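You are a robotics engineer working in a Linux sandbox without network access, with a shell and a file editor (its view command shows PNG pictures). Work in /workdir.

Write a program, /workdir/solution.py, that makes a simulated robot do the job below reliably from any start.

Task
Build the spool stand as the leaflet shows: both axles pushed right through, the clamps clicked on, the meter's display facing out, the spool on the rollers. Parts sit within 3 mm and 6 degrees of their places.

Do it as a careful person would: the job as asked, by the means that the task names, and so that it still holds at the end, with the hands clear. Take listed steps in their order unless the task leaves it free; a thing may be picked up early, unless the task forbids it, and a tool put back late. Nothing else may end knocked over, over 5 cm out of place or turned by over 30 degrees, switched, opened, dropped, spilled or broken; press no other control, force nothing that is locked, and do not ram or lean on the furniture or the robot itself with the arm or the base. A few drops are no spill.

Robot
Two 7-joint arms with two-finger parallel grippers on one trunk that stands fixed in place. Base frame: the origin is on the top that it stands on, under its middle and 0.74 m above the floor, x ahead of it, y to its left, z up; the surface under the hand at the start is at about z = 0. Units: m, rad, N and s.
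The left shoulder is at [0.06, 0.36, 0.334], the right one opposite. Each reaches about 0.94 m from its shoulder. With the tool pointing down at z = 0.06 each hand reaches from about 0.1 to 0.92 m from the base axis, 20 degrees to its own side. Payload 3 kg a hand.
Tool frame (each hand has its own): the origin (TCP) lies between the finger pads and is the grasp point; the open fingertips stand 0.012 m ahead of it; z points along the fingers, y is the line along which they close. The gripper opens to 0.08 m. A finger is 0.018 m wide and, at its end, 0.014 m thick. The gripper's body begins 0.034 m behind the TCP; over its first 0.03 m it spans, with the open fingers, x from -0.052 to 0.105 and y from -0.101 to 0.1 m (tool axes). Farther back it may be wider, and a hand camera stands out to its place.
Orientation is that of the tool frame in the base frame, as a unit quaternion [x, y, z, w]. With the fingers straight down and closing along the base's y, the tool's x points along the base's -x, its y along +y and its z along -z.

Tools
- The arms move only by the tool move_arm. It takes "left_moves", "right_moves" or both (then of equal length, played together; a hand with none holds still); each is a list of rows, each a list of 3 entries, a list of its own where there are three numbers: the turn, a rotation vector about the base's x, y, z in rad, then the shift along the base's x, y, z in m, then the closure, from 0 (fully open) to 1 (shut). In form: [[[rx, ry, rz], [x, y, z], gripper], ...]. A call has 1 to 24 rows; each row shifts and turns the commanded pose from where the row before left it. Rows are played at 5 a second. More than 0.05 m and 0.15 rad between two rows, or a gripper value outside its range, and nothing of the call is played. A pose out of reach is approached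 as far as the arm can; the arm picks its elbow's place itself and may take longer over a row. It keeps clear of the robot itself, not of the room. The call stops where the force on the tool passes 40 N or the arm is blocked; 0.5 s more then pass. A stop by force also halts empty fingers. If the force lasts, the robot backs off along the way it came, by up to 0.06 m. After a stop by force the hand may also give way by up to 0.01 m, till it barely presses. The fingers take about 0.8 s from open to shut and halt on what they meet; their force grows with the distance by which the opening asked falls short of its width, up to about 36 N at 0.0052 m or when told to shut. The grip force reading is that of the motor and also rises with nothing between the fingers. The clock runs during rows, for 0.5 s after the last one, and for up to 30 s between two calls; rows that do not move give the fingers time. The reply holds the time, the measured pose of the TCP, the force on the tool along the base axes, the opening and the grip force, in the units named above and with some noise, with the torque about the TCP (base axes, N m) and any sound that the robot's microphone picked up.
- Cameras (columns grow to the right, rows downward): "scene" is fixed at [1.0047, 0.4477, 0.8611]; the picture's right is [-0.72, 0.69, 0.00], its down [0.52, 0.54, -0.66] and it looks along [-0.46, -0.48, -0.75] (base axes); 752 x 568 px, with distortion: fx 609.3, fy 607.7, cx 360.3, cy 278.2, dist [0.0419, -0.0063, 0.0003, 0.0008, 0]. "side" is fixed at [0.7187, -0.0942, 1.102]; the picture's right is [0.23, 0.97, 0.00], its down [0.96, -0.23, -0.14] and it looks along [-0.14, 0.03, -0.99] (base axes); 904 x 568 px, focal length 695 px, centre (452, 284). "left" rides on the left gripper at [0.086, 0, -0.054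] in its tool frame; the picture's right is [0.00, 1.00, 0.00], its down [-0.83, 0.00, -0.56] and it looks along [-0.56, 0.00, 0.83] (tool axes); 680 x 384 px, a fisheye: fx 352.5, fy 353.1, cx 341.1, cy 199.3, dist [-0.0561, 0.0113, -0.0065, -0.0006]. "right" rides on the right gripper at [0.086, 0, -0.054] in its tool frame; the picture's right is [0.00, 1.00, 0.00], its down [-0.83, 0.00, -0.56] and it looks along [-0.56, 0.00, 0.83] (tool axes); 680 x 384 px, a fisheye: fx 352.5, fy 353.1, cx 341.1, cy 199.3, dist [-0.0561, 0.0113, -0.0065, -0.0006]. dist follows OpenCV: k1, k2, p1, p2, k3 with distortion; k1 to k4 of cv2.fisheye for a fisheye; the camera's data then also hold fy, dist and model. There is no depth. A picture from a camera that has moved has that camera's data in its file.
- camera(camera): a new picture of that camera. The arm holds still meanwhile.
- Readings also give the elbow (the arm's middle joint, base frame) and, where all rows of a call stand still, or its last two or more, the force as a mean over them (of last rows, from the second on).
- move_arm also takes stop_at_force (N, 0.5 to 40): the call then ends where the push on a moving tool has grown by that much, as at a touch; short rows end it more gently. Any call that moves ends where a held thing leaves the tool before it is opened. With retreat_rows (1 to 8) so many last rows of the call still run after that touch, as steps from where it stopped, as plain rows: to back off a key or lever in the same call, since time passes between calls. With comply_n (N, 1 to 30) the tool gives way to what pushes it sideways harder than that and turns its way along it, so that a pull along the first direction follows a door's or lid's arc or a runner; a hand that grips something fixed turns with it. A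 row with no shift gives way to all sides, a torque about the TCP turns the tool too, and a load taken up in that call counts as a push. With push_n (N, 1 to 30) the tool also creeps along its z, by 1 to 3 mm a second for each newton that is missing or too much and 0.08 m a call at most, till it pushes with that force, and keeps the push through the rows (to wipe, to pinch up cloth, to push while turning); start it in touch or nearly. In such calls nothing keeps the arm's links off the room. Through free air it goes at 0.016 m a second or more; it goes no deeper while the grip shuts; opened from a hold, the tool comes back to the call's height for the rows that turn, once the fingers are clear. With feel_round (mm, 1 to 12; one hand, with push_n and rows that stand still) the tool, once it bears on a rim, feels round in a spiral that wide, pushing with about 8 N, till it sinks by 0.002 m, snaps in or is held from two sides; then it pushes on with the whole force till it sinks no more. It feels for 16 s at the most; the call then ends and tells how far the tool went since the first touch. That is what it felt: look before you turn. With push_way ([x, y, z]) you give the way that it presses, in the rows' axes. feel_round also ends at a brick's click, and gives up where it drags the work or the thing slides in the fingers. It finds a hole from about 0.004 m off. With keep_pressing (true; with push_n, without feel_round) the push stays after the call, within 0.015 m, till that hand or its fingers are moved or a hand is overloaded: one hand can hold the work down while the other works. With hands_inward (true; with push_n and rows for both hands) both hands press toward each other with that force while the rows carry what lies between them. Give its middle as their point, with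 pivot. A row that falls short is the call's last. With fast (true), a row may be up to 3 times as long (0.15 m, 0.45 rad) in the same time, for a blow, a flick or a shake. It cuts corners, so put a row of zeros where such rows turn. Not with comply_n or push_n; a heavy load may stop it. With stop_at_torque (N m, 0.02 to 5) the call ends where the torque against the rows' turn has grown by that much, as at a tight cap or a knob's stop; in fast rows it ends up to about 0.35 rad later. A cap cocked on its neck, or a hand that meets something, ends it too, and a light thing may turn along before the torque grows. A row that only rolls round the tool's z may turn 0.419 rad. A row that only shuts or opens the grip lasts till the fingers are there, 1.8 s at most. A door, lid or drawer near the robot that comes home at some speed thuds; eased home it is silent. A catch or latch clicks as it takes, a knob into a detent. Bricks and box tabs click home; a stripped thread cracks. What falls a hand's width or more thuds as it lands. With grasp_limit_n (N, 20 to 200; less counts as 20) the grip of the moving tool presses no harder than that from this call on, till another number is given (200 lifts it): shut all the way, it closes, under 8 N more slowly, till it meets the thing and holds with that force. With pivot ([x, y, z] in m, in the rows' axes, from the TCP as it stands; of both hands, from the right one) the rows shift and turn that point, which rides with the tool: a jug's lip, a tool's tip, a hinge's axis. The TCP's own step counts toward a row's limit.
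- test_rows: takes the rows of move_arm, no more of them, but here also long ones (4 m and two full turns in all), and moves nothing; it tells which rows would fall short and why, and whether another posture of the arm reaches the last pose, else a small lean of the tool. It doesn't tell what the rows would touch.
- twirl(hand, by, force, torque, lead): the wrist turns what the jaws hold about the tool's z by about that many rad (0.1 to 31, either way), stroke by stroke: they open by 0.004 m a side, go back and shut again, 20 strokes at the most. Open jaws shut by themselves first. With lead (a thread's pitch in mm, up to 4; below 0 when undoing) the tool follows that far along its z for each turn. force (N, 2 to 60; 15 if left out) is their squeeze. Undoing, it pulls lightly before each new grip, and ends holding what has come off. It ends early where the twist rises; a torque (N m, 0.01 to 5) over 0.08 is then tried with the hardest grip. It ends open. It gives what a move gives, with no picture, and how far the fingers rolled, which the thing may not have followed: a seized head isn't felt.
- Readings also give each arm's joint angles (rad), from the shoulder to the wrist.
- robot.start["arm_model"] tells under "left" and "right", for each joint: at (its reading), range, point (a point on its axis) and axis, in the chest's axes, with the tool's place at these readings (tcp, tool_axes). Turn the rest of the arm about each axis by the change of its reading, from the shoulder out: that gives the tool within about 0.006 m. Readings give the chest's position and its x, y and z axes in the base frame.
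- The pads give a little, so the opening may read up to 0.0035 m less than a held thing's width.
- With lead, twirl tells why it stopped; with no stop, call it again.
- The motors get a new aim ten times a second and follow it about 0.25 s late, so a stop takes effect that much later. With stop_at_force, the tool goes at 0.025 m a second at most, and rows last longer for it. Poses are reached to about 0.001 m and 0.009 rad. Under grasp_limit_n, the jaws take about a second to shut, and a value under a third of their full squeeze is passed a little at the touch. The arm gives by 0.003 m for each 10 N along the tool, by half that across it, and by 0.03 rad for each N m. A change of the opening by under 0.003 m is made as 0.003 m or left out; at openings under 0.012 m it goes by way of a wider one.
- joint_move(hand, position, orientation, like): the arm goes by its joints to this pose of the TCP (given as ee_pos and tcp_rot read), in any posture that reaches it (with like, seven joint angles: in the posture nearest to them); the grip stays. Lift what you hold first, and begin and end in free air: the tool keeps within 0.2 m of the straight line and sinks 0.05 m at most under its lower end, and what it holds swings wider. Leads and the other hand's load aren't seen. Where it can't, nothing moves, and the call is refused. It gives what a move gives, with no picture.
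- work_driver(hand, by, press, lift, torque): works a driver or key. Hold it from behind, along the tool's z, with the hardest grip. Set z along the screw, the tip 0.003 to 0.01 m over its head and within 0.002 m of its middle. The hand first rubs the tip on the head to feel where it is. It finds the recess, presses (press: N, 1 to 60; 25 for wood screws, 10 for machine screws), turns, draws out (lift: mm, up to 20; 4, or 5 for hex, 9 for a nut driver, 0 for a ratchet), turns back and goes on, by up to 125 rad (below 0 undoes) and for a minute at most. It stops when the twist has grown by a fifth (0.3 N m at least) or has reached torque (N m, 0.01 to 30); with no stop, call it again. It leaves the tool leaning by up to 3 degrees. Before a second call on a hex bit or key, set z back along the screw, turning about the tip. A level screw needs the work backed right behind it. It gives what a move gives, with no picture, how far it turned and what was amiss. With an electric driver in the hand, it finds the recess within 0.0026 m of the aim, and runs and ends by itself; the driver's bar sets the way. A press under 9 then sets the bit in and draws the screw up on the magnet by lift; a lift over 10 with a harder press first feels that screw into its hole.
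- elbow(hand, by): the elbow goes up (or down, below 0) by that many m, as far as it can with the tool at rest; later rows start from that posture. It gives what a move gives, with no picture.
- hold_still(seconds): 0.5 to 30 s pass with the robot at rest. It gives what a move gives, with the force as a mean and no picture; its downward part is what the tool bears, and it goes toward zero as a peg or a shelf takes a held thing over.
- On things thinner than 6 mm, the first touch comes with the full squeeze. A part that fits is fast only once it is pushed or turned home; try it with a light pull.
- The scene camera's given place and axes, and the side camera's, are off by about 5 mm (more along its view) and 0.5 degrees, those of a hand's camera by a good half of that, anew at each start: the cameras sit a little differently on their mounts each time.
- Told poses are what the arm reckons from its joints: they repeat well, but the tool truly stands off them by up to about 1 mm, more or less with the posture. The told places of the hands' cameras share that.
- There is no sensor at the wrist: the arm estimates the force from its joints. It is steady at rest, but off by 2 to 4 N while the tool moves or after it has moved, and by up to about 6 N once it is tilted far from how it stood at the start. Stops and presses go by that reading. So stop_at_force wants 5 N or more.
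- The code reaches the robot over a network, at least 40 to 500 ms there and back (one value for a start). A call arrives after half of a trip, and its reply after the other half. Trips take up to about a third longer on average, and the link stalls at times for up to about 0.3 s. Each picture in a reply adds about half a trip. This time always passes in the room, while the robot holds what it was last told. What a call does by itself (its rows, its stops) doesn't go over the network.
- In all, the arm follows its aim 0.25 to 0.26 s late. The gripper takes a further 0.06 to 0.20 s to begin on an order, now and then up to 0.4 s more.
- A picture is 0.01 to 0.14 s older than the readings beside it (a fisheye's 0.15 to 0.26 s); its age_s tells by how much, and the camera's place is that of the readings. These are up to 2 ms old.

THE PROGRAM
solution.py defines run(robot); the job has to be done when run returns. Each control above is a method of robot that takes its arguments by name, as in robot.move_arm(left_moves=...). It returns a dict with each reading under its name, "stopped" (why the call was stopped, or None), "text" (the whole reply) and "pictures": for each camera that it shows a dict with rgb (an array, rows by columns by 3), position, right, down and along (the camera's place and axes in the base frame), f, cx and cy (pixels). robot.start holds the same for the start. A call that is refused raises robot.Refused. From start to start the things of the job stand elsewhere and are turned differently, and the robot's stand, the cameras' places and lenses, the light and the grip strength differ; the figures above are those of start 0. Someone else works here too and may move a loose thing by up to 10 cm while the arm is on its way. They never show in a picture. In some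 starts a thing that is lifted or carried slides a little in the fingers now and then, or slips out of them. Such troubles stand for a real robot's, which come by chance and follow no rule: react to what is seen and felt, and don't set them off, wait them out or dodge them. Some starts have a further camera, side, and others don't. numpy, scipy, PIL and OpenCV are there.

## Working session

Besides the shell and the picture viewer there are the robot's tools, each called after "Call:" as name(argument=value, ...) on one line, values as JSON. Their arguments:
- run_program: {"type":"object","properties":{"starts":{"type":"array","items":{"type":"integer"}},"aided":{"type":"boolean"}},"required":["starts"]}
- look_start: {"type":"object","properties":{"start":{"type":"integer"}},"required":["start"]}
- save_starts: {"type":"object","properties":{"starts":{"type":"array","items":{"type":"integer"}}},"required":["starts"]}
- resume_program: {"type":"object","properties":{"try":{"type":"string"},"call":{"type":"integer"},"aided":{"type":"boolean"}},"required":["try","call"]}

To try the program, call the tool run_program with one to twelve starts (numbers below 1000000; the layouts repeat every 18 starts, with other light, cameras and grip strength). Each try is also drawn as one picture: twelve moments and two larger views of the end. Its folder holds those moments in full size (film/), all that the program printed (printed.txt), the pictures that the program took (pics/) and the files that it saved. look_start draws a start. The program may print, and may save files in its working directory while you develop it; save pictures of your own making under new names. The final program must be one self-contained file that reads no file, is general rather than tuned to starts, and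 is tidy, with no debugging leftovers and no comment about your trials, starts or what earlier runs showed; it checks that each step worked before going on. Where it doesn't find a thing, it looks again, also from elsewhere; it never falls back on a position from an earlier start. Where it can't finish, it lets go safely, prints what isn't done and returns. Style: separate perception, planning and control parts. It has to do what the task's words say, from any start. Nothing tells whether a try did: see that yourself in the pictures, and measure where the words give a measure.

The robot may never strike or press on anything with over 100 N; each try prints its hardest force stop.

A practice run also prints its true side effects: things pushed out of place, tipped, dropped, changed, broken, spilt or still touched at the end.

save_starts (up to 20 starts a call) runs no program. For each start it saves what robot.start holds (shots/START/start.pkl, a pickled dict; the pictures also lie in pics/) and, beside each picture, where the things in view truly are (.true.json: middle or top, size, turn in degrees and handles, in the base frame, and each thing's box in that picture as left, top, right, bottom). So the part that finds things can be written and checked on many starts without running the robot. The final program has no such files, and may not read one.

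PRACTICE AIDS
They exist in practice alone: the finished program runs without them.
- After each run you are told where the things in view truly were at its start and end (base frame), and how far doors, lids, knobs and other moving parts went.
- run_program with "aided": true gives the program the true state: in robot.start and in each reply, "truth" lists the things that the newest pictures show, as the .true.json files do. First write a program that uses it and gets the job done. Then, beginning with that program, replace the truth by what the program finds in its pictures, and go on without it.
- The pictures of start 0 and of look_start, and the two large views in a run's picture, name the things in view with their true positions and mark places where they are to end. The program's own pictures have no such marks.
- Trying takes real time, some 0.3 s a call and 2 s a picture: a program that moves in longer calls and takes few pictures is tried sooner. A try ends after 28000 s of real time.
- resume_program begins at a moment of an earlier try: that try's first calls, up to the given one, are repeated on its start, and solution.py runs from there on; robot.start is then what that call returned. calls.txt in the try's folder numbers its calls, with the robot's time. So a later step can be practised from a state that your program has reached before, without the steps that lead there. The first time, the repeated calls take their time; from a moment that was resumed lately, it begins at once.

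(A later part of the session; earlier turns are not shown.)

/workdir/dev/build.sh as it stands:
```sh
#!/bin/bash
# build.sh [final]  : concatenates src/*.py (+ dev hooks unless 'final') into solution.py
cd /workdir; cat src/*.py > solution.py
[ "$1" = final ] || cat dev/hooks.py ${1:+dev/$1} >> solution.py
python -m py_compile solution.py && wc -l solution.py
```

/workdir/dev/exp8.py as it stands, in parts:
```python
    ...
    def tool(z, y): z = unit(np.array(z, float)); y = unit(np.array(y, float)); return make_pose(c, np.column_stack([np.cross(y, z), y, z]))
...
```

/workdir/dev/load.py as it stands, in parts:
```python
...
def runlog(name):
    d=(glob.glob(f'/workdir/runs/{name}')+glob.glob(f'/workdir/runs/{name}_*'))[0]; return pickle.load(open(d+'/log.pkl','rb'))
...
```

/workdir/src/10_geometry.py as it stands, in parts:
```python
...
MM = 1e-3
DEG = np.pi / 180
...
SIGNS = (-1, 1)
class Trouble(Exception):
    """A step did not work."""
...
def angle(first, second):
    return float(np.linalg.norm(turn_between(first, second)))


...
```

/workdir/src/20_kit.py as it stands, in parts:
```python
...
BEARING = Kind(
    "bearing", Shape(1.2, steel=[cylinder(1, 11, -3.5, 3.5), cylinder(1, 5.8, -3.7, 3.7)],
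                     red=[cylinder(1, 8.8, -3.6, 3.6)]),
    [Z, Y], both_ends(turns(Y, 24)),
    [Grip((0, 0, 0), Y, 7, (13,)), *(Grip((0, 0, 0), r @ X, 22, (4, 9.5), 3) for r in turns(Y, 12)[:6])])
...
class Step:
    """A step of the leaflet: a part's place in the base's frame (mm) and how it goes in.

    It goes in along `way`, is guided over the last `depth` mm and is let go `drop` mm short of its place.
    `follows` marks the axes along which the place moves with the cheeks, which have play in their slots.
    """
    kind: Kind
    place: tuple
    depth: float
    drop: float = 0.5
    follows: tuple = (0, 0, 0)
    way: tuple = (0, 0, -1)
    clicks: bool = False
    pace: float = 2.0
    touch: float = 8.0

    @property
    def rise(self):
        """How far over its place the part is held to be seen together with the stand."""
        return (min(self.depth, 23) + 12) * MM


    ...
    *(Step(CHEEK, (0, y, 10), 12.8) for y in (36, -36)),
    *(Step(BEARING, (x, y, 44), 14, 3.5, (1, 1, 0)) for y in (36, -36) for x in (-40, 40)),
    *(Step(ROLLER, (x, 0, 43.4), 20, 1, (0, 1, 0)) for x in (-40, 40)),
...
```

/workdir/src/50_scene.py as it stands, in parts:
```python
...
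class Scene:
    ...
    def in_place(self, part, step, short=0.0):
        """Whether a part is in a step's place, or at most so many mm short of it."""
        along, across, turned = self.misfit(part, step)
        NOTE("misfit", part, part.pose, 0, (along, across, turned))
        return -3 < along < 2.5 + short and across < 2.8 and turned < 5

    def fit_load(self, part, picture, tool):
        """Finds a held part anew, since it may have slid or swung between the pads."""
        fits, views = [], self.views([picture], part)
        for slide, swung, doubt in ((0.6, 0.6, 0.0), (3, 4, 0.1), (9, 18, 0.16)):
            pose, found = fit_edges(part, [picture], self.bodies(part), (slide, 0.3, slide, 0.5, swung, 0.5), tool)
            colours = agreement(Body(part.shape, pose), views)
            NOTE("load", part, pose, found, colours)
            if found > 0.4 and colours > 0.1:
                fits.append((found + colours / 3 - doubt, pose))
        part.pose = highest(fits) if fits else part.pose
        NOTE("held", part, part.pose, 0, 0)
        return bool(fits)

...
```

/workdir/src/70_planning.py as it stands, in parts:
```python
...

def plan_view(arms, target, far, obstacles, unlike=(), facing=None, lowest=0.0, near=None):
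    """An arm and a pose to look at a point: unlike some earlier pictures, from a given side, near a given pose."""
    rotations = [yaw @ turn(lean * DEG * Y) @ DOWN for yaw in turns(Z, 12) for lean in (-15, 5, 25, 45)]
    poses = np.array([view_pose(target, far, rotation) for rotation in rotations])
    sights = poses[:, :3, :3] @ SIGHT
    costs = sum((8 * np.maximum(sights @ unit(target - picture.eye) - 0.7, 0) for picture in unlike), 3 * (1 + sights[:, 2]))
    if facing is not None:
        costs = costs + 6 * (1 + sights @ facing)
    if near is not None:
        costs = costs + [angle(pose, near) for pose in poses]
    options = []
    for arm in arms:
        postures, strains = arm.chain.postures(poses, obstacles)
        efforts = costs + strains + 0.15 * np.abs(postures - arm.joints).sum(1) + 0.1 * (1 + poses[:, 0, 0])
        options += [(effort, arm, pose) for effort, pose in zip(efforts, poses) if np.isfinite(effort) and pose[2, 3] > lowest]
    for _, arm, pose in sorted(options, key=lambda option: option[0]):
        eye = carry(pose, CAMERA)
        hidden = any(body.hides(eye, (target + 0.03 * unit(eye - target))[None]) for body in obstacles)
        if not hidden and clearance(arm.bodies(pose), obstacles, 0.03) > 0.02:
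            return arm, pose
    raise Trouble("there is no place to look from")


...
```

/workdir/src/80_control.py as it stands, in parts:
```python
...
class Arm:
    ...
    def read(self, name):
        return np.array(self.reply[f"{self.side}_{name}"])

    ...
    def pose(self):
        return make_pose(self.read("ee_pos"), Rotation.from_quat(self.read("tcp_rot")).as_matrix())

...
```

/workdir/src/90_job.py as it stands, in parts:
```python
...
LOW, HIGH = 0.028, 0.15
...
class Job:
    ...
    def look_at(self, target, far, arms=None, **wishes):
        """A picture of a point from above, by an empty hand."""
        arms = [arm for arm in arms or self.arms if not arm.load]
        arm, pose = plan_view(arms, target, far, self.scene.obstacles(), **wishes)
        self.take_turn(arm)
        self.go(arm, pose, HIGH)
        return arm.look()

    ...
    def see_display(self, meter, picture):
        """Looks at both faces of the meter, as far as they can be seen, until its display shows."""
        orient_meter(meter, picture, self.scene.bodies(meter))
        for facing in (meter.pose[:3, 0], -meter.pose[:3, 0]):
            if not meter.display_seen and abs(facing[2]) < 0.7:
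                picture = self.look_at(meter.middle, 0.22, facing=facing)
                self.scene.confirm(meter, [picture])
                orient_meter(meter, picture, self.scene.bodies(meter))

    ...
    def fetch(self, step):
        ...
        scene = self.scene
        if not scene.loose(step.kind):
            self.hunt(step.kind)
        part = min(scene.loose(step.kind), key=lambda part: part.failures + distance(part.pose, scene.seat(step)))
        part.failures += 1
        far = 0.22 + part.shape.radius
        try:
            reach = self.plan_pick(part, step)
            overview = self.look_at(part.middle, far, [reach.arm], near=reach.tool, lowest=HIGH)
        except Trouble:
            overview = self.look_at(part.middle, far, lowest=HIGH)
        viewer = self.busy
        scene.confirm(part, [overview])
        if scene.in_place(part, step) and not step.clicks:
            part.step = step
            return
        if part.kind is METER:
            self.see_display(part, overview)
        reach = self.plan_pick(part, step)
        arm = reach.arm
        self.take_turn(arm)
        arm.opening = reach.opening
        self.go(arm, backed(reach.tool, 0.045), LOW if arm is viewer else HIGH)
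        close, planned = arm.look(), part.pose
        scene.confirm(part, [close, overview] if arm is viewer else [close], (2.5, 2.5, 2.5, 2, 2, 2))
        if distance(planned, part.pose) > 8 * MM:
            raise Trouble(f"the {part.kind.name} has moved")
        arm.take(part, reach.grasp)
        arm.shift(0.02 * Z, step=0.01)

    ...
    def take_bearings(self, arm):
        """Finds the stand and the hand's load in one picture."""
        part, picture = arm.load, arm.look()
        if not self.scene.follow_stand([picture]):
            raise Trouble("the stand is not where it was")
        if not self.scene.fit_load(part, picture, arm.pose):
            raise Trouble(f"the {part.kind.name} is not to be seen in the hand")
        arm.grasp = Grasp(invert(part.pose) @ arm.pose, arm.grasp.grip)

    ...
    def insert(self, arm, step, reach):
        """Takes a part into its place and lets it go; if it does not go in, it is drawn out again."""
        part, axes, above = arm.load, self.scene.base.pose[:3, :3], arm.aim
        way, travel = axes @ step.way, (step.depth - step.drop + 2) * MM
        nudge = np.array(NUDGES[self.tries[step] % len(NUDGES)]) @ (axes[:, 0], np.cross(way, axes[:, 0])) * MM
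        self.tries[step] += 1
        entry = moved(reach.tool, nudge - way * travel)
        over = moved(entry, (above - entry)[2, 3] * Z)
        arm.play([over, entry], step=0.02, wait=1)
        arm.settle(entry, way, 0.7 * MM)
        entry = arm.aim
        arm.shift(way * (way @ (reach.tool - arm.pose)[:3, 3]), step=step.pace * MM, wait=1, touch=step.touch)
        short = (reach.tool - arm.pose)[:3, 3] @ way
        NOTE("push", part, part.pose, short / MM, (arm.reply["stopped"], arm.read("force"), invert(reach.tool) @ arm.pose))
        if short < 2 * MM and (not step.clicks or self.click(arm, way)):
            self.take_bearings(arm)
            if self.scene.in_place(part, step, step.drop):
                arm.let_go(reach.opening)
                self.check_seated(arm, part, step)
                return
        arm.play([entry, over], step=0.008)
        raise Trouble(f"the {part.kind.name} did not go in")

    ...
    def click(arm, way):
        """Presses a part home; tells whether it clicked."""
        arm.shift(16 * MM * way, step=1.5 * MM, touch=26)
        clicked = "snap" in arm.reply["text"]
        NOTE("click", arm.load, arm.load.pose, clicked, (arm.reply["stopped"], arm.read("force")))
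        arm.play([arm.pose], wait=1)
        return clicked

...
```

```bash
cd /workdir; export OMP_NUM_THREADS=1; cat dev/load.py; python dev/notes.py 019 | cut -c1-200 | tail -75
```

```text
"""exec all src files into a namespace: from load import *"""
import glob, pickle, sys, time, json
sys.path.insert(0,'/workdir/dev')
for _f in sorted(glob.glob('/workdir/src/*.py')): exec(compile(open(_f).read(),_f,'exec'),globals())
from PIL import Image, ImageDraw
np.set_printoptions(precision=2,suppress=True,linewidth=200)
def start(n): return pickle.load(open(f'/workdir/shots/{n}/start.pkl','rb'))
STARTS=[*range(20),21,24,34,1000,5003,77777]
def sheet(ims,cols,path='/tmp/s.png',labels=None):
    h=max(i.shape[0] for i in ims); w=max(i.shape[1] for i in ims); rows=(len(ims)+cols-1)//cols
    o=Image.new('RGB',(w*cols,h*rows)); d=ImageDraw.Draw(o)
    for k,i in enumerate(ims):
        o.paste(Image.fromarray(np.ascontiguousarray(i.astype(np.uint8))),((k%cols)*w,(k//cols)*h))
        d.text(((k%cols)*w+3,(k//cols)*h+3),str(labels[k]) if labels else str(k),fill=(255,0,255))
    o.save(path)
def overlay(pic,bodies,others=(),centre=None,w=680,h=384,z=1.0,gam=0.75):
    u0=pic.size/2 if centre is None else (pic.project(np.array(centre)) if len(centre)==3 else np.array(centre))
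    M=np.array([[z,0,w/2-u0[0]*z],[0,z,h/2-u0[1]*z]])
    im=cv2.warpAffine(pic.rgb,M,(w,h),flags=cv2.INTER_CUBIC); im=(255*(np.clip(im,0,255)/255)**gam).astype(np.uint8)
    for b in bodies:
        px,_,_=visible_edges(pic,b,[o for o in (*others,*bodies) if o is not b],np.eye(4),5000)
        for q in (px-u0)*z+[w/2,h/2]:
            if z>1.5: cv2.circle(im,(int(round(q[0])),int(round(q[1]))),1,(255,0,0),-1)
            elif 0<=q[0]<w-1 and 0<=q[1]<h-1: im[int(round(q[1])),int(round(q[0]))]=(255,0,0)
    return im
def tool_pose(r,side): return make_pose(r[side+'_ee_pos'],Rotation.from_quat(r[side+'_tcp_rot']).as_matrix())
def six(p): return np.r_[p[:3,3]*1000,Rotation.from_matrix(p[:3,:3]).as_rotvec(degrees=True)]
KIND={'cheek':CHEEK,'bearing':BEARING,'roller':ROLLER,'axle':AXLE,'cartridge':CARTRIDGE,'meter':METER,'guide':GUIDE,'spool':SPOOL,'clamp':CLAMP,'base':BASE}
def truth_things(n):
    T={}
    for f in glob.glob(f'/workdir/shots/{n}/pics/*.true.json'):
        for t in json.load(open(f))['things']: T[(t['name'],tuple(t['centre']))]=t
    return list(T.values())
def unpack(r):
    r=dict(r); r['pictures']={k:dict(v,rgb=cv2.imdecode(v['rgb'],-1)) for k,v in r['pictures'].items()}; return r
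def runlog(name):
    d=(glob.glob(f'/workdir/runs/{name}')+glob.glob(f'/workdir/runs/{name}_*'))[0]; return pickle.load(open(d+'/log.pkl','rb'))
class Replay:
    """plays a recorded run back, call by call"""
    class Refused(Exception): pass
    def __init__(s,name): s.log,s.notes=runlog(name); s.start=unpack(s.log[0][2]); s.i=0
    def __getattr__(s,n):
        def f(**k):
            s.i+=1
            if s.i>=len(s.log): raise EOFError('end of log')
            if s.log[s.i][0]!=n: raise EOFError(f'call {s.i}: {n} vs {s.log[s.i][0]}')
            return unpack(s.log[s.i][2])
        return f
def log_truth(log,upto=None):
    T={}
    for c in log[:upto]:
        t=c[2].get('truth') or []
        if isinstance(t,dict): t=[x for v in t.values() for x in (v['things'] if isinstance(v,dict) else v)]
        for x in t: T[(x['name'],tuple(np.round(x.get('centre',x.get('top')),3)))]=x
    return list(T.values())
NAMES={'side cheek':'cheek','red bearing':'bearing','flanged roller':'roller','knobbed axle':'axle','desiccant cartridge':'cartridge','humidity meter':'meter','filament guide':'guide','sample spool':'spool','bearing clamp':'clamp'}
def kind_of(t):
    for k in ('cheek','bearing','roller','axle','cartridge','meter','guide','spool','clamp'):
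        if NAMES.get(t['name'])==k: return k
    return 'base' if 'base' in t['name'] else None
def compare(scene,T,verbose=False):
    out=[]; used=set()
    for t in T:
        k=kind_of(t)
        if not k: continue
        c=np.array(t.get('centre',t.get('top')))
        ps=[p for p in scene.parts if p.kind.name==k]
        if not ps: out.append(f'MISSING {k}'); continue
        p=min(ps,key=lambda p:np.linalg.norm(p.middle-c)); e=(p.middle-c)*1000
        if np.linalg.norm(e)>12: out.append(f'MISSING {k}@{c}'); continue
        used.add(p)
        if verbose or np.linalg.norm(e)>3: out.append(f'{k} {np.round(e,1)}')
    for p in scene.parts:
        if p not in used and p.kind is not BASE: out.append(f'EXTRA {p.kind.name}@{np.round(p.middle,3)}')
    return out
def survey_pics(name):
    R=Replay(name); job=Job(R)
    shots={a:[(R.start['pictures'][a.side],a.pose)] for a in job.arms}; last={}
    for m,k,r in R.log[1:]:
        if m=='move_arm': last=r
        elif k.get('camera') in('left','right'):
            a=job.arms[k['camera']=='right']; shots[a].append((unpack(r)['pictures'][a.side],tool_pose(last,a.side)))
            if sum(map(len,shots.values()))==10: break
    pics=[]
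    for a in job.arms:
        a.mount=find_mount(shots[a]); pics+=[Picture(d,a.mount,[Body(fingers_shape(80),t)]) for d,t in shots[a][1:]]
    return R,job,pics,shots
PALETTE=np.uint8([(150,110,80),(240,220,170),(90,50,20),(0,0,0),(210,210,210),(80,80,80),(40,80,220),(150,50,200),(230,20,20),(255,140,0),(30,200,60),(255,240,0),(150,255,200)])
76 misfit cheek  0 (0.37 0.88 1.08) 
78 confirm bearing  1.00 0.84 err [ 1.  -0.8 -2.9]
78 misfit bearing  0 (-36.75 239.73 0.66) 
80 confirm bearing  0.88 0.80 err [-0.5 -0.3  1. ]
86 stand base [499.5 -10.3   8.9  -0.1  -0.1  -0.3] 0.69 0 
86 held bearing  0 0 err [-0.6  0.8  0.9]
88 push bearing  -0.38 (None [-0.2  0.9  0.8] [-0.2  0.2  0.4  0.2 -0.3  0. ]) 
89 stand base [499.6 -10.4   9.3  -0.1   0.   -0.3] 0.70 0 
89 held bearing  0 0 err [-0.3  0.4  0.9]
89 misfit bearing  0 (2.61 0.58 0.41) 
92 stand base [499.5 -10.4   9.   -0.   -0.   -0.3] 0.79 0 
92 seated bearing  1.00 0.92 err [-1.2  0.   1.4]
92 misfit bearing  0 (0.38 0.93 0.90) 
94 confirm bearing  1.00 0.84 err [ 0.9 -0.8 -3.4]
94 misfit bearing  0 (-37.42 236.62 0.46) 
96 confirm bearing  0.73 0.71 err [-1.2  0.2  1.6]
102 stand base [499.3  -9.9   9.   -0.   -0.   -0.4] 0.75 0 
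102 held bearing  0 0 err [ 1.2  0.2 -0.4]
104 push bearing  0.02 (None [0.7 0.4 1.2] [-0.5  0.5 -0.   0.3 -0.7  0.1]) 
105 stand base [499.2 -10.1   9.1  -0.1   0.   -0.4] 0.71 0 
105 held bearing  0 0 err [ 1.1  0.4 -0.5]
105 trouble   0 the bearing is not to be seen in the hand 
107 stand base [499.1 -10.    8.8  -0.   -0.   -0.4] 0.77 0 
107 held bearing  0 0 err [ 0.7 -0.1 -0.2]
111 push bearing  1.97 (None [3.3 2.2 3.9] [-0.5 -0.3 -2.   0.   0.2  0.1]) 
112 stand base [499.3 -10.    9.1  -0.1  -0.1  -0.3] 0.67 0 
112 held bearing  0 0 err [ 0.3  0.3 -0.1]
112 misfit bearing  0 (5.86 0.59 0.36) 
115 stand base [499.3 -10.1   9.   -0.   -0.1  -0.4] 0.78 0 
115 seated bearing  1.00 0.93 err [-0.  -0.4  1. ]
115 misfit bearing  0 (-0.09 0.59 0.54) 
117 confirm bearing  1.00 0.87 err [ 2.1 -0.6 -2.4]
117 misfit bearing  0 (-36.45 228.29 0.34) 
119 confirm bearing  0.91 0.77 err [-1.1 -0.1  1.4]
125 stand base [499.7 -10.2   8.8  -0.1  -0.1  -0.4] 0.75 0 
125 held bearing  0 0 err [1.4 0.4 0. ]
128 push bearing  -0.63 (None [0.6 0.5 1.7] [-0.1  0.6  0.6  0.1 -0.1  0.2]) 
129 stand base [499.9 -10.2   9.9  -0.1  -0.1  -0.2] 0.67 0 
129 held bearing  0 0 err [ 1.2 -0.1 -0.3]
129 trouble   0 the bearing is not to be seen in the hand 
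131 stand base [499.8 -10.2   9.1  -0.1  -0.1  -0.4] 0.73 0 
131 held bearing  0 0 err [ 1.8 -0.4 -0.4]
134 stand base [501.2 -11.1   8.9   0.    0.1  -0.4] 0.74 0 
134 held bearing  0 0 err [ 0.8 -1.2  1.4]
136 push bearing  0.63 (None [0.7 0.4 0. ] [ 0.2 -1.  -0.6 -0.  -0.4 -0.1]) 
137 stand base [501.5 -11.2   8.8   0.    0.   -0.4] 0.77 0 
137 held bearing  0 0 err [ 1.2 -1.5  0.8]
137 misfit bearing  0 (4.02 0.43 0.80) 
140 stand base [501.6 -10.9   8.9   0.1   0.1  -0.4] 0.80 0 
140 seated bearing  1.00 0.60 err [ 1.7 -0.7  1.2]
140 misfit bearing  0 (0.24 0.31 0.14) 
143 confirm bearing  0.94 0.69 err [-2.7 -0.9 -1. ]
143 misfit bearing  0 (-34.89 223.23 0.47) 
145 confirm bearing  0.76 0.51 err [-5.4 -0.6 -2.8]
150 trouble   0 the right hand missed the bearing 
152 confirm bearing  0.77 0.49 err [-4.8 -0.6 -4. ]
152 misfit bearing  0 (-37.97 222.54 0.65) 
154 confirm bearing  0.72 0.52 err [-6.  -0.3 -1.8]
161 stand base [499.5  -9.8   9.1  -0.1   0.   -0.3] 0.81 0 
161 held bearing  0 0 err [-22.1   0.1   9.3]
164 held bearing  0 0 err [ 2.4 -0.3  3.2]
168 hand bearing  0.99 0 err [ 1.3 -0.3  0.1]
177 trouble   0 the left hand missed the bearing 
179 held bearing  0 0 err [ 1.6 -1.8  3.6]
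183 hand bearing  1.00 0 err [ 1.4  0.1 -0.6]
190 trouble   0 the left hand missed the bearing 
192 held bearing  0 0 err [ 1.8 -1.2  4.4]
196 hand bearing  1.00 0 err [ 1.  -0.3  0.4]
203 trouble   0 the left hand missed the bearing 
205 held bearing  0 0 err [ 7.3  0.2 23. ]
209 hand bearing  0.71 0 err [11.9 -5.1 20.9]
217 trouble   0 the left hand missed the bearing 
219 held bearing  0 0 err [ 7.3  0.1 23. ]
223 hand bearing  0.76 0 err [10.5 -7.3 21.4]
232 trouble   0 the left hand missed the bearing 
```

```bash
cd /workdir; export OMP_NUM_THREADS=1; python dev/notes.py 019 -p 143,145,154,105,161,168; python dev/notes.py 019 100:170 load go | cut -c1-220
```

```text
101 go   0 ([ 0.68  0.54  0.    1.97 -0.01  0.62  0.69] [ 0.77  0.54 -0.1   1.98  0.08  0.61  0.64]) 
102 load bearing  0.79 0.69 err [-0.9  0.3  1.1]
102 load bearing  0.90 0.71 err [ 1.2  0.2 -0.4]
102 load bearing  0.91 0.67 err [ 6.4  0.2 -5.5]
105 load bearing  0.00 0.75 err [ 1.1  0.4 -0.5]
105 load bearing  0.00 0.75 err [ 1.1  0.4 -0.5]
105 load bearing  0.00 0.75 err [ 1.1  0.4 -0.5]
106 go   0 ([0.68 0.53 0.   1.97 0.01 0.65 0.68] [ 0.78  0.54 -0.1   1.97  0.07  0.64  0.65]) 
107 load bearing  1.00 0.73 err [ 0.7 -0.1 -0.2]
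107 load bearing  1.00 0.73 err [ 0.3 -0.1  0.1]
107 load bearing  1.00 0.73 err [ 0.3 -0.1  0.1]
112 load bearing  0.90 0.73 err [ 0.3  0.3 -0.1]
112 load bearing  0.96 0.59 err [-1.8  0.3  1.4]
112 load bearing  0.86 0.48 err [-3.2  0.2  0.4]
116 go   0 ([0.2  0.03 0.   2.46 0.03 0.74 0.18] [ 0.46  0.04 -0.26  2.46  0.03  0.72  0.18]) 
118 go   0 ([ 0.2   0.3   0.    2.49 -0.    0.36  0.2 ] [ 0.48  0.31 -0.24  2.48  0.19  0.36  0.07]) 
124 go   0 ([ 0.67  0.31  0.    2.37 -0.01  0.45  0.69] [ 0.86  0.32 -0.18  2.37  0.09  0.45  0.62]) 
125 load bearing  0.89 0.74 err [-0.9  0.5  1.3]
125 load bearing  1.00 0.81 err [1.4 0.4 0. ]
125 load bearing  1.00 0.82 err [ 1.8  0.4 -0.3]
129 load bearing  0.00 1.00 err [ 1.2 -0.1 -0.3]
129 load bearing  0.00 1.00 err [ 1.2 -0.1 -0.3]
129 load bearing  0.00 1.00 err [ 1.2 -0.1 -0.3]
130 go   0 ([ 0.67  0.3   0.    2.37 -0.    0.47  0.66] [ 0.84  0.31 -0.16  2.37  0.1   0.48  0.59]) 
131 load bearing  0.91 0.88 err [ 1.8 -0.4 -0.4]
131 load bearing  0.91 0.89 err [ 2.4 -0.4 -0.8]
131 load bearing  0.87 0.81 err [ 4.8 -0.5 -4.4]
133 go   0 ([ 0.66  0.31  0.    2.37 -0.    0.46 -2.49] [ 0.27  0.34  0.37  2.36 -0.25  0.48 -2.31]) 
134 load bearing  0.76 0.57 err [-1.8 -1.6 -0.3]
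134 load bearing  0.92 0.57 err [ 0.8 -1.2  1.4]
134 load bearing  0.91 0.57 err [ 1.  -1.2  1.6]
137 load bearing  0.87 0.41 err [ 1.2 -1.5  0.8]
137 load bearing  0.90 0.45 err [ 0.1 -1.5  0.1]
137 load bearing  0.91 0.47 err [-14.2  -1.4   1.8]
142 go   0 ([0.17 0.2  0.   2.22 0.02 0.8  0.16] [0.16 0.2  0.01 2.23 0.01 0.79 0.17]) 
144 go   0 ([0.18 0.41 0.   2.27 0.   0.46 0.18] [ 0.17  0.41  0.    2.28 -0.01  0.44  0.19]) 
151 go   0 ([0.18 0.2  0.   2.24 0.02 0.79 0.16] [ 0.2   0.2  -0.02  2.24  0.02  0.78  0.17]) 
153 go   0 ([ 0.18  0.42  0.    2.28 -0.    0.45  0.17] [ 0.2   0.41 -0.02  2.28  0.01  0.44  0.17]) 
160 go   0 ([ 0.58  0.45  0.    2.13 -0.01  0.56  0.59] [ 0.55  0.45  0.02  2.14 -0.04  0.55  0.61]) 
161 load bearing  0.41 0.25 err [-7.3 -0.4 -2.8]
161 load bearing  0.40 0.20 err [-6.2 -0.5 -4.1]
161 load bearing  0.64 0.29 err [-22.1   0.1   9.3]
163 go   0 ([0.02 0.22 0.   2.6  1.77 0.91 0.62] [-0.08  0.22  0.09  2.59  1.74  0.89  0.63]) 
164 load bearing  0.46 0.49 err [ 8.   0.2 23. ]
164 load bearing  0.43 0.40 err [ 8.   3.2 16.4]
164 load bearing  0.65 0.77 err [ 2.4 -0.3  3.2]
166 go   0 ([ 0.49  0.95  0.    1.42  1.36  1.48 -2.14] [ 0.41  0.95  0.11  1.42  1.29  1.42 -2.13]) 
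```

View /tmp/s.png

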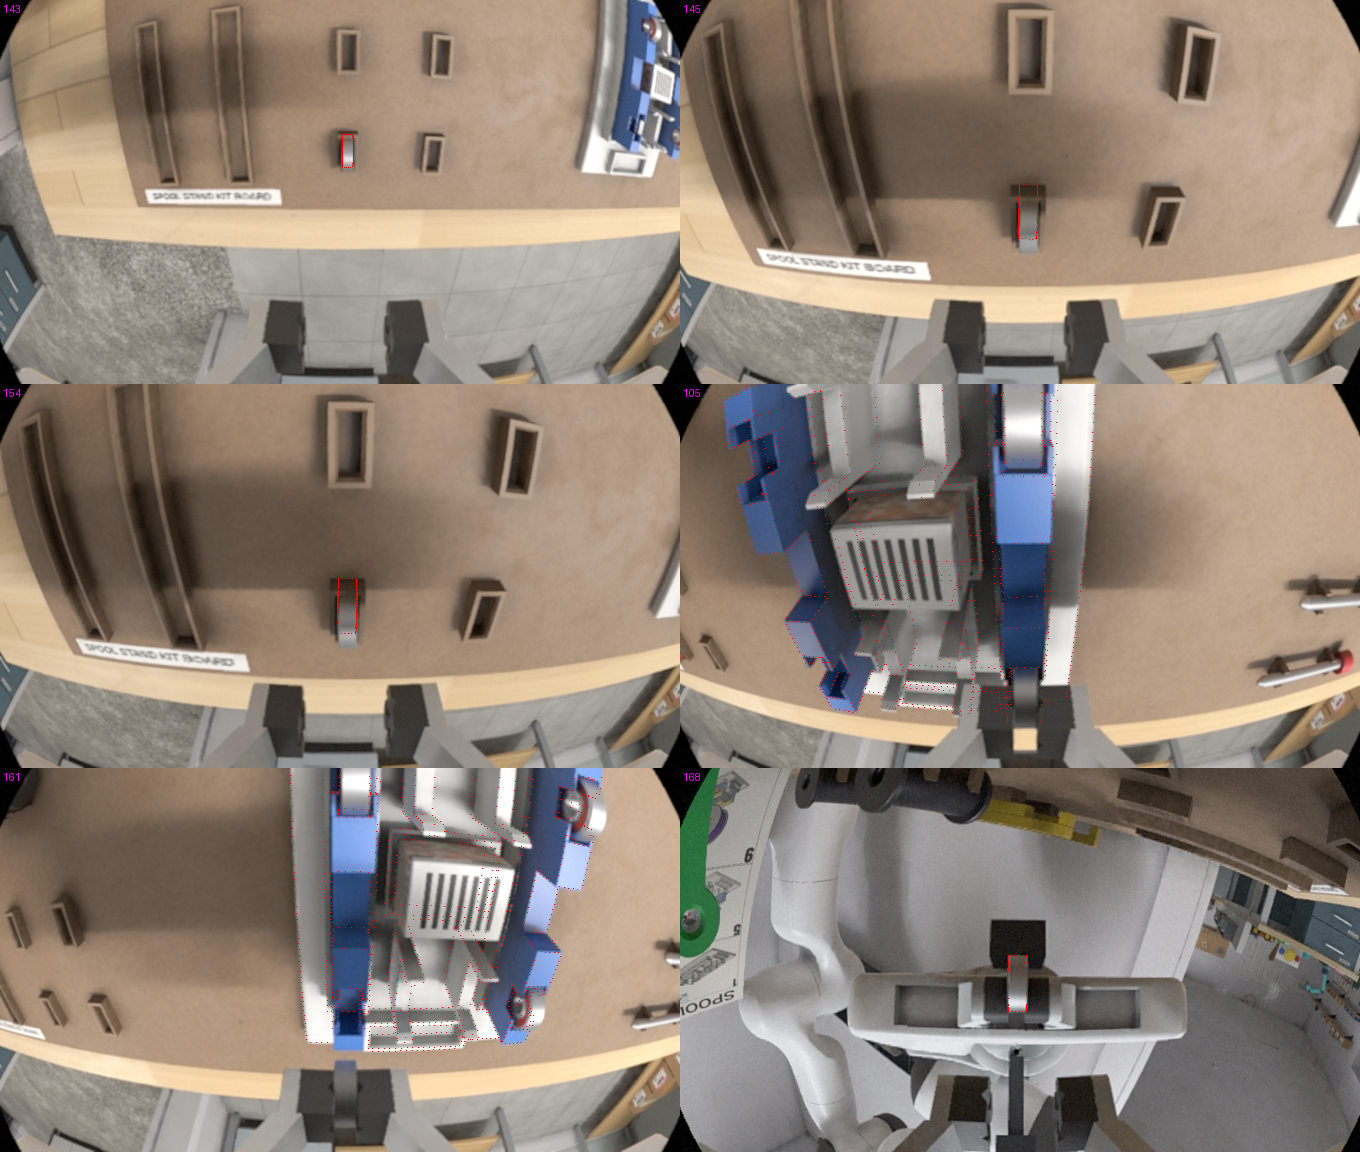

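```bash
cd /workdir; export OMP_NUM_THREADS=1; cat > dev/calls.py <<'E'
"""calls.py RUN lo:hi : prints the calls"""
import sys; sys.path.insert(0,'/workdir/dev')
from load import *
log,notes=runlog(sys.argv[1]); lo,hi=map(int,sys.argv[2].split(':'))
for i in range(lo,min(hi+1,len(log))):
    m,k,r=log[i]
    if m!='move_arm': print(i,m,k); continue
    s='left' if 'left_moves' in k else 'right'; rows=k[s+'_moves']
    print(i,s[0],len(rows),'d',np.round(sum(np.array(x[1]) for x in rows)*1000,1),'r',np.round(sum(np.array(x[0]) for x in rows)/DEG,1),'g%.0f'%(80*(1-rows[-1][2])),k.get('stop_at_force',''),'->',np.round(np.array(r[s+'_ee_pos'])*1000,1),'F',r[s+'_force'],'w%.1f'%(r[s+'_grip_width']*1000),(r['stopped'] or '')[:40], 'HEARD '+r['text'].split('heard:')[1][:30] if 'heard:' in r['text'] else '')
E
python dev/calls.py 019 146:150; python dev/calls.py 019 164:177;  python dev/calls.py 019 183:189
```

```text
146 r 3 d [ -2.8   0.3 -16.9] r [-0.  0. -1.] g25  -> [ 583.4 -266.1   59.7] F [-0.1, 1.2, 0.6] w24.6  
147 r 9 d [  0.    0.  -30.5] r [0. 0. 0.] g25 8 -> [ 583.5 -266.3   28.6] F [-0.6, -0.4, -0.3] w24.6  
148 r 2 d [0 0 0] r [0. 0. 0.] g0  -> [ 583.5 -265.2   28.8] F [-0.8, 2.2, -0.6] w14.0  
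149 r 2 d [0 0 0] r [0. 0. 0.] g25  -> [ 583.6 -266.6   28.9] F [-0.5, 0.2, -0.6] w25.0  
150 r 6 d [-0. -0. 45.] r [0. 0. 0.] g25  -> [ 583.6 -266.7   73.7] F [0.6, 0.2, -1.1] w25.0  
164 camera {'camera': 'right'}
165 l 24 d [  85.2 -550.2  -74. ] r [-98.7  -6.5 -81.7] g19  -> [ 566.3 -130.1  256.3] F [-0.9, -1.7, 2.3] w18.7  
166 l 3 d [   0.    0. -128.] r [0. 0. 0.] g19  -> [ 566.5 -130.2  127.3] F [0.2, -0.5, 3.9] w18.7  
167 l 6 d [-39.9 -61.5 -15.7] r [0. 0. 0.] g19  -> [ 526.2 -191.5  112.5] F [-0.2, -1.3, 3.7] w18.7  
168 camera {'camera': 'left'}
169 l 3 d [ -9.2 -12.2  -6.2] r [-0.2 -0.4  0.1] g19  -> [ 517.3 -203.6  106.2] F [0.8, -1.4, 3.3] w18.7  
170 l 2 d [-0.6  0.4  0.1] r [0. 0. 0.] g19  -> [ 517.3 -203.5  106.2] F [0.8, -1.2, 3.6] w18.7  
171 l 2 d [-0.6  0.3  0.1] r [0. 0. 0.] g19  -> [ 516.7 -202.7  106.4] F [1.0, -1.8, 3.5] w18.7  
172 l 9 d [-16.6 -25.8  -6.6] r [0. 0. 0.] g19 8 -> [ 503.4 -223.3  100.4] F [0.3, 0.0, 3.6] w18.7 stopped in row 9 (left hand): the force  
173 l 2 d [0 0 0] r [0. 0. 0.] g19  -> [ 503.7 -223.2  100.5] F [0.4, -0.5, 3.2] w18.7  
174 l 6 d [23.6 37.1  9.5] r [0. 0. 0.] g19  -> [ 527.3 -186.1  110.4] F [-0.6, -2.3, 3.8] w18.7  
175 l 3 d [39.3 61.9 15.9] r [0. 0. 0.] g19  -> [ 566.3 -123.8  126.5] F [-0.8, -1.6, 3.2] w18.7  
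176 l 24 d [-75.5 476.3 187.1] r [88.4 13.  68.4] g19  -> [490.5 352.9 313.2] F [-1.4, -2.2, 1.9] w18.7  
177 l 3 d [-10.8  68.   17. ] r [ 8.5 -2.9 14.5] g19  -> [480.5 420.8 330.3] F [-0.7, -1.6, 0.7] w18.7  
183 camera {'camera': 'left'}
184 l 3 d [ -8.3 -10.3  -7.6] r [-0.2 -0.4  0. ] g19  -> [ 516.3 -205.1  106.4] F [0.2, -0.4, 3.8] w18.7  
185 l 9 d [-16.6 -25.5  -7.1] r [0. 0. 0.] g19 8 -> [ 503.1 -227.8   99.4] F [0.0, -1.0, 3.3] w18.7 stopped in row 9 (left hand): the force  
186 l 2 d [0 0 0] r [0. 0. 0.] g19  -> [ 503.1 -227.7   99.4] F [0.0, -1.5, 3.3] w18.7  
187 l 6 d [24.  36.7 10.1] r [0. 0. 0.] g19  -> [ 527.  -190.7  109.4] F [0.7, -1.6, 3.1] w18.7  
188 l 3 d [40.  61.2 16.8] r [0. 0. 0.] g19  -> [ 567.3 -129.4  126.1] F [0.1, -1.3, 2.4] w18.7  
189 l 24 d [-76.2 481.1 186.8] r [87.6 11.6 70. ] g19  -> [491.4 351.6 313.4] F [-1.5, -1.4, 0.3] w18.7  
```

```bash
cd /workdir; export OMP_NUM_THREADS=1; python - <<'E'
import re
def sub(f,a,b,n=1):
    s=open(f).read(); assert s.count(a)>=1,(f,a); open(f,'w').write(s.replace(a,b) if n==0 else s.replace(a,b,n))
f='src/70_planning.py'
sub(f,'''unlike=(), facing=None, lowest=0.0, near=None):
    """An arm and a pose to look at a point: unlike some earlier pictures, from a given side, near a given pose."""''','''unlike=(), sides=(), lowest=0.0):
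    """An arm and a pose to look at a point, if possible from one of some sides and unlike some earlier pictures."""''')
sub(f,'''    if facing is not None:
        costs = costs + 6 * (1 + sights @ facing)
    if near is not None:
        costs = costs + [angle(pose, near) for pose in poses]
''','''    costs = costs + 6 * np.min([1 + sights @ side for side in sides or [0 * Z]], axis=0)
''')
f='src/90_job.py'
sub(f,'picture = self.look_at(meter.middle, 0.22, facing=facing)','picture = self.look_at(meter.middle, 0.22, sides=[facing])')
sub(f,'[reach.arm], near=reach.tool, lowest=HIGH)','[reach.arm], sides=[s * reach.tool[:3, 1] for s in SIGNS], lowest=HIGH)')
sub(f,'[close, overview] if arm is viewer else [close]','[close, overview]')
sub(f,'''        if short < 2 * MM and (not step.clicks or self.click(arm, way)):
            self.take_bearings(arm)
            if self.scene.in_place(part, step, step.drop):''','''        if short < step.slack * MM and (not step.clicks or self.click(arm, way)):
            self.take_bearings(arm)
            if self.scene.in_place(part, step, step.drop + step.slack - 2):''')
sub(f,'''        if not self.scene.fit_load(part, picture, arm.pose):
            raise Trouble(f"the {part.kind.name} is not to be seen in the hand")
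        arm.grasp''','''        self.scene.fit_load(part, picture, arm.pose)
        arm.grasp''')
f='src/20_kit.py'
sub(f,'''    touch: float = 8.0
''','''    touch: float = 8.0
    slack: float = 2.0
''')
sub(f,'14, 3.5, (1, 1, 0))','14, 3.5, (1, 1, 0), slack=4)')
f='src/50_scene.py'
sub(f,'''(9, 18, 0.16)):''','''(9, 18, 0.16))[:2 if part.kind is BEARING else 3]:''')
E
cat > dev/sub.py <<'E'
import glob
def sub(f,a,b,n=1):
    f=glob.glob(f'/workdir/src/{f}*')[0]; s=open(f).read(); assert s.count(a)>=1,(f,a); assert n==0 or s.count(a)==n,(f,a,s.count(a)); open(f,'w').write(s.replace(a,b))
def between(f,a,b,new):
    """replaces from the start of a up to (not including) b; b=None: to the end"""
    f=glob.glob(f'/workdir/src/{f}*')[0]; s=open(f).read(); i=s.index(a); j=len(s) if b is None else s.index(b,i+1); open(f,'w').write(s[:i]+new+s[j:])
E
dev/build.sh
```

```text
1754 solution.py
```

Call:
run_program(starts=[0,4], aided=true)

```text
start 0: the program ran to its end; ended at 81 s after 28 calls; force stops 0; side effects: stand desiccant is still touched; picture: runs/020_start0/film.png
truly, at the start (base frame, m): side cheek middle [0.55, -0.405, 0.027], turned 90.0 degrees; side cheek middle [0.55, -0.343, 0.027], turned 90.0 degrees; red bearing middle [0.589, -0.265, 0.019], turned 0.0 degrees; red bearing middle [0.589, -0.205, 0.019], turned 0.0 degrees; red bearing middle [0.519, -0.265, 0.019], turned 0.0 degrees; red bearing middle [0.519, -0.205, 0.019], turned 0.0 degrees; flanged roller middle [0.429, -0.235, 0.026], turned 0.0 degrees; knobbed axle middle [0.594, 0.222, 0.021], turned 0.0 degrees; flanged roller middle [0.359, -0.235, 0.026], turned 0.0 degrees; knobbed axle middle [0.534, 0.222, 0.021], turned 0.0 degrees; desiccant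 cartridge middle [0.57, -0.135, 0.022], turned 90.0 degrees; humidity meter middle [0.553, 0.408, 0.024], turned 125.0 degrees; filament guide middle [0.42, -0.135, 0.048], turned 90.0 degrees; sample spool middle [0.41, 0.32, 0.08], turned -142.0 degrees; bearing clamp middle [0.395, -0.405, 0.022], turned 90.0 degrees; bearing clamp middle [0.395, -0.343, 0.022], turned 90.0 degrees
truly, at the end (base frame, m): side cheek middle [0.55, -0.405, 0.027], turned 90.0 degrees; side cheek middle [0.55, -0.343, 0.027], turned 90.0 degrees; red bearing middle [0.589, -0.265, 0.019], turned 0.0 degrees; red bearing middle [0.589, -0.205, 0.019], turned 0.0 degrees; red bearing middle [0.519, -0.265, 0.019], turned 0.0 degrees; red bearing middle [0.519, -0.205, 0.019], turned 0.0 degrees; flanged roller middle [0.429, -0.235, 0.026], turned 0.0 degrees; knobbed axle middle [0.594, 0.222, 0.021], turned 0.0 degrees; flanged roller middle [0.359, -0.235, 0.026], turned 0.0 degrees; knobbed axle middle [0.534, 0.222, 0.021], turned 0.0 degrees; desiccant cartridge middle [0.479, -0.4, 0.317], turned 91.0 degrees; humidity meter middle [0.553, 0.408, 0.024], turned 125.0 degrees; filament guide middle [0.42, -0.135, 0.048], turned 90.0 degrees; sample spool middle [0.41, 0.32, 0.08], turned -136.0 degrees; bearing clamp middle [0.395, -0.405, 0.022], turned 90.0 degrees; bearing clamp middle [0.395, -0.343, 0.022], turned 90.0 degrees
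cartridge: there is no way to take hold of it
cartridge: there is no way to take hold of it
cartridge: there is no way to take hold of it
cartridge: there is no way to take hold of it
cartridge: there is no way to take hold of it
cartridge: there is no way to take hold of it
Stopped: the cartridge could not be put in. Not done: cartridge, cheek, cheek, bearing, bearing, bearing, bearing, roller, roller, axle, axle, clamp, clamp, guide, meter, spool
calls 28 pics 11 cpu 25

start 4: the program ran to its end; ended at 402 s after 216 calls; force stops 0; side effects: none; picture: runs/020_start4/film.png
truly, at the start (base frame, m): side cheek middle [0.55, -0.405, 0.027], turned 90.0 degrees; side cheek middle [0.55, -0.343, 0.027], turned 90.0 degrees; red bearing middle [0.589, -0.265, 0.019], turned 0.0 degrees; red bearing middle [0.589, -0.205, 0.019], turned 0.0 degrees; red bearing middle [0.519, -0.265, 0.019], turned 0.0 degrees; red bearing middle [0.519, -0.205, 0.019], turned 0.0 degrees; flanged roller middle [0.429, -0.235, 0.026], turned 0.0 degrees; knobbed axle middle [0.595, 0.221, 0.021], turned 0.0 degrees; flanged roller middle [0.359, -0.235, 0.026], turned 0.0 degrees; knobbed axle middle [0.535, 0.221, 0.021], turned 0.0 degrees; desiccant cartridge middle [0.57, -0.135, 0.022], turned 90.0 degrees; humidity meter middle [0.609, 0.412, 0.024], turned -4.0 degrees; filament guide middle [0.42, -0.135, 0.048], turned 90.0 degrees; sample spool middle [0.41, 0.32, 0.08], turned -140.0 degrees; bearing clamp middle [0.395, -0.405, 0.022], turned 90.0 degrees; bearing clamp middle [0.395, -0.343, 0.022], turned 90.0 degrees
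truly, at the end (base frame, m): side cheek middle [0.5, -0.046, 0.037], turned 90.0 degrees; side cheek middle [0.5, 0.026, 0.037], turned 90.0 degrees; red bearing middle [0.539, -0.046, 0.052], turned 0.0 degrees; red bearing middle [0.54, 0.026, 0.052], turned 0.0 degrees; red bearing middle [0.46, -0.046, 0.052], turned 0.0 degrees; red bearing middle [0.46, 0.026, 0.052], turned 0.0 degrees; flanged roller middle [0.46, -0.01, 0.051], turned 0.0 degrees; knobbed axle middle [0.595, 0.221, 0.021], turned 0.0 degrees; flanged roller middle [0.541, -0.01, 0.051], turned 0.0 degrees; knobbed axle middle [0.535, 0.221, 0.021], turned 0.0 degrees; desiccant cartridge middle [0.5, -0.01, 0.032], turned 90.0 degrees; humidity meter middle [0.609, 0.412, 0.024], turned -4.0 degrees; filament guide middle [0.42, -0.135, 0.048], turned 90.0 degrees; sample spool middle [0.41, 0.32, 0.08], turned -124.0 degrees; bearing clamp middle [0.395, -0.405, 0.022], turned 90.0 degrees; bearing clamp middle [0.395, -0.343, 0.022], turned 90.0 degrees
cartridge: the cartridge did not go in
cartridge: the cartridge did not go in
axle: there is no way to take hold of it
axle: there is no way to take hold of it
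axle: there is no way to take hold of it
axle: there is no way to take hold of it
axle: there is no way to take hold of it
axle: there is no way to take hold of it
Stopped: the axle could not be put in. Not done: axle, axle, clamp, clamp, guide, meter, spool
calls 216 pics 62 cpu 60
```

```bash
cd /workdir; export OMP_NUM_THREADS=1; python dev/notes.py 020_start0 confirm load held | cut -c1-200;  python dev/notes.py 020_start4 confirm held push trouble seated| cut -c1-160
```

```text
19 confirm cartridge  0.89 0.61 err [ 0.7 -1.7  1. ]
21 confirm cartridge  0.79 0.71 err [ 0.8 -0.3 -0.8]
27 load cartridge  0.70 0.47 err [ 1.1  0.2 -0.2]
27 load cartridge  0.86 0.36 err [-2.6 -0.3  0.4]
27 load cartridge  0.86 0.36 err [-2.6 -0.3  0.4]
27 held cartridge  0 0 err [-2.6 -0.3  0.4]
19 confirm cartridge  0.98 0.74 err [ 0.7  0.  -0.2]
21 confirm cartridge  0.91 0.75 err [ 0.5 -0.1 -0. ]
28 held cartridge  0 0 err [1.6 0.5 0. ]
33 push cartridge  4.86 (stopped in row 4 (right hand): the force on the tool changed [ 0.4 -0.8  2.3] [ 0.2  0.5 -4.9  0.2  0.2 -0.1]) 
34 trouble   0 the cartridge did not go in 
36 held cartridge  0 0 err [ 1.4  0.6 -0.2]
38 push cartridge  2.58 (None [0.9 0.6 5. ] [-1.9  0.2 -2.7 -0.1 -0.3  0. ]) 
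39 trouble   0 the cartridge did not go in 
41 held cartridge  0 0 err [ 2.3  0.7 -1.1]
43 push cartridge  1.85 (None [0.2 1.1 4.4] [-2.3  0.5 -1.9 -0.1 -0.5 -0.1]) 
44 held cartridge  0 0 err [ 2.5  1.1 -0.4]
47 seated cartridge  0.99 0.45 err [-0.7 -0.2  1.4]
50 confirm cheek  0.73 0.73 err [ 1.1 -1.4  0.5]
52 confirm cheek  0.66 0.84 err [ 1.2  0.4 -1.3]
60 held cheek  0 0 err [ 1.5  0.5 -0.2]
63 push cheek  0.96 (None [2.8 0.5 1.9] [-1.5  0.4 -1.  -0.4 -0.2 -0.4]) 
64 held cheek  0 0 err [ 0.8 -0.  -0.2]
67 seated cheek  0.74 0.99 err [-0.9  0.5  0.6]
69 confirm cheek  0.84 0.97 err [ 0.3 -3.7 -1.9]
71 confirm cheek  0.70 0.90 err [-1.  -1.6  1. ]
79 held cheek  0 0 err [-0.5 -0.4  1.1]
82 push cheek  0.53 (None [-0.1 -0.4  1.1] [-0.5  0.1 -0.5 -0.1 -0.  -0.1]) 
83 held cheek  0 0 err [-0.8 -0.   1.5]
86 seated cheek  0.73 0.98 err [-0.8  0.5  0.7]
88 confirm bearing  0.77 0.66 err [-0.9 -0.4 -1.3]
90 confirm bearing  0.83 0.65 err [-1.1 -0.2 -0.7]
98 held bearing  0 0 err [ 1.  -0.3 -0.3]
101 held bearing  0 0 err [-0.6 -0.6  0.1]
104 push bearing  2.92 (stopped in row 8 (right hand): the force on the tool changed [-1.3  0.2  1. ] [-0.1 -0.6 -2.9  0.  -0.2  0.2]) 
105 held bearing  0 0 err [-0.2 -0.9  0.1]
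108 seated bearing  0.99 0.61 err [ 0.2 -0.3  1.3]
110 confirm bearing  0.71 0.63 err [ 0.1  1.5 -1.1]
112 confirm bearing  0.72 0.65 err [ 0.1  0.8 -0.5]
118 held bearing  0 0 err [ 0.4 -0.4  1.3]
124 push bearing  0.52 (None [-1.1  0.1  0.7] [ 0.   0.4 -0.5  0.1 -0.2 -0.1]) 
125 held bearing  0 0 err [-0.5  0.4  1. ]
128 seated bearing  0.99 0.74 err [-2.3 -0.1  2.9]
131 confirm bearing  0.55 0.44 err [ 0.2 -5.5  2.7]
133 confirm bearing  0.77 0.70 err [ 0.2 -0.5  1.1]
140 held bearing  0 0 err [-0.6 -0.1  0.5]
142 push bearing  0.64 (None [-0.6 -0.6  1.1] [-0.7  0.9 -0.6  0.   0.1 -0.2]) 
143 held bearing  0 0 err [ 0.4 -0.7  1. ]
146 seated bearing  1.00 0.59 err [ 0.8 -0.6  1.1]
148 confirm bearing  0.69 0.63 err [ 0.4  1.1 -0.1]
150 confirm bearing  0.73 0.65 err [ 0.4  1.5 -0.2]
157 held bearing  0 0 err [ 1.4 -0.   0.4]
160 push bearing  0.35 (None [-0.4 -0.7  0.9] [-0.5  0.3 -0.3 -0.2 -0.  -0.1]) 
161 held bearing  0 0 err [1.2 0.5 0.1]
164 seated bearing  0.99 0.66 err [-1.9 -0.6  3.1]
167 confirm roller  0.76 0.96 err [ 0.   0.4 -0.7]
169 confirm roller  0.78 0.96 err [-0.5  0.4 -0.3]
176 held roller  0 0 err [-0.8  0.3  0.9]
179 push roller  0.11 (None [-0.7 -0.4  1.6] [ 0.3 -0.5  0.  -0.2  0.1 -0.2]) 
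180 held roller  0 0 err [-0.4 -0.4  0.4]
183 seated roller  0.82 0.90 err [-0.7 -1.3  0.5]
187 confirm roller  0.86 0.93 err [-1.  -0.3  0.3]
189 confirm roller  0.78 0.94 err [ 0.2 -0.4 -0. ]
196 held roller  0 0 err [ 0.8 -1.2  0.2]
199 push roller  0.60 (None [-0.1  0.3 -0.3] [-0.4 -0.3 -0.5 -0.1 -0.2 -0. ]) 
200 held roller  0 0 err [ 0.8 -1.2  0.4]
203 seated roller  0.80 0.74 err [-0.3 -2.7 -2.2]
205 confirm axle  0.71 0.77 err [-2.9  0.2  2.5]
205 trouble   0 there is no way to take hold of it 
207 confirm axle  0.75 0.79 err [-2.6  0.1  1.9]
207 trouble   0 there is no way to take hold of it 
209 confirm axle  0.74 0.71 err [-3.1  0.1  3.1]
209 trouble   0 there is no way to take hold of it 
211 confirm axle  0.76 0.73 err [-3.1  0.5  1.6]
211 trouble   0 there is no way to take hold of it 
213 confirm axle  0.71 0.73 err [-3.   0.2  2.7]
213 trouble   0 there is no way to take hold of it 
215 confirm axle  0.72 0.72 err [-2.9  0.2  2.7]
215 trouble   0 there is no way to take hold of it 
```

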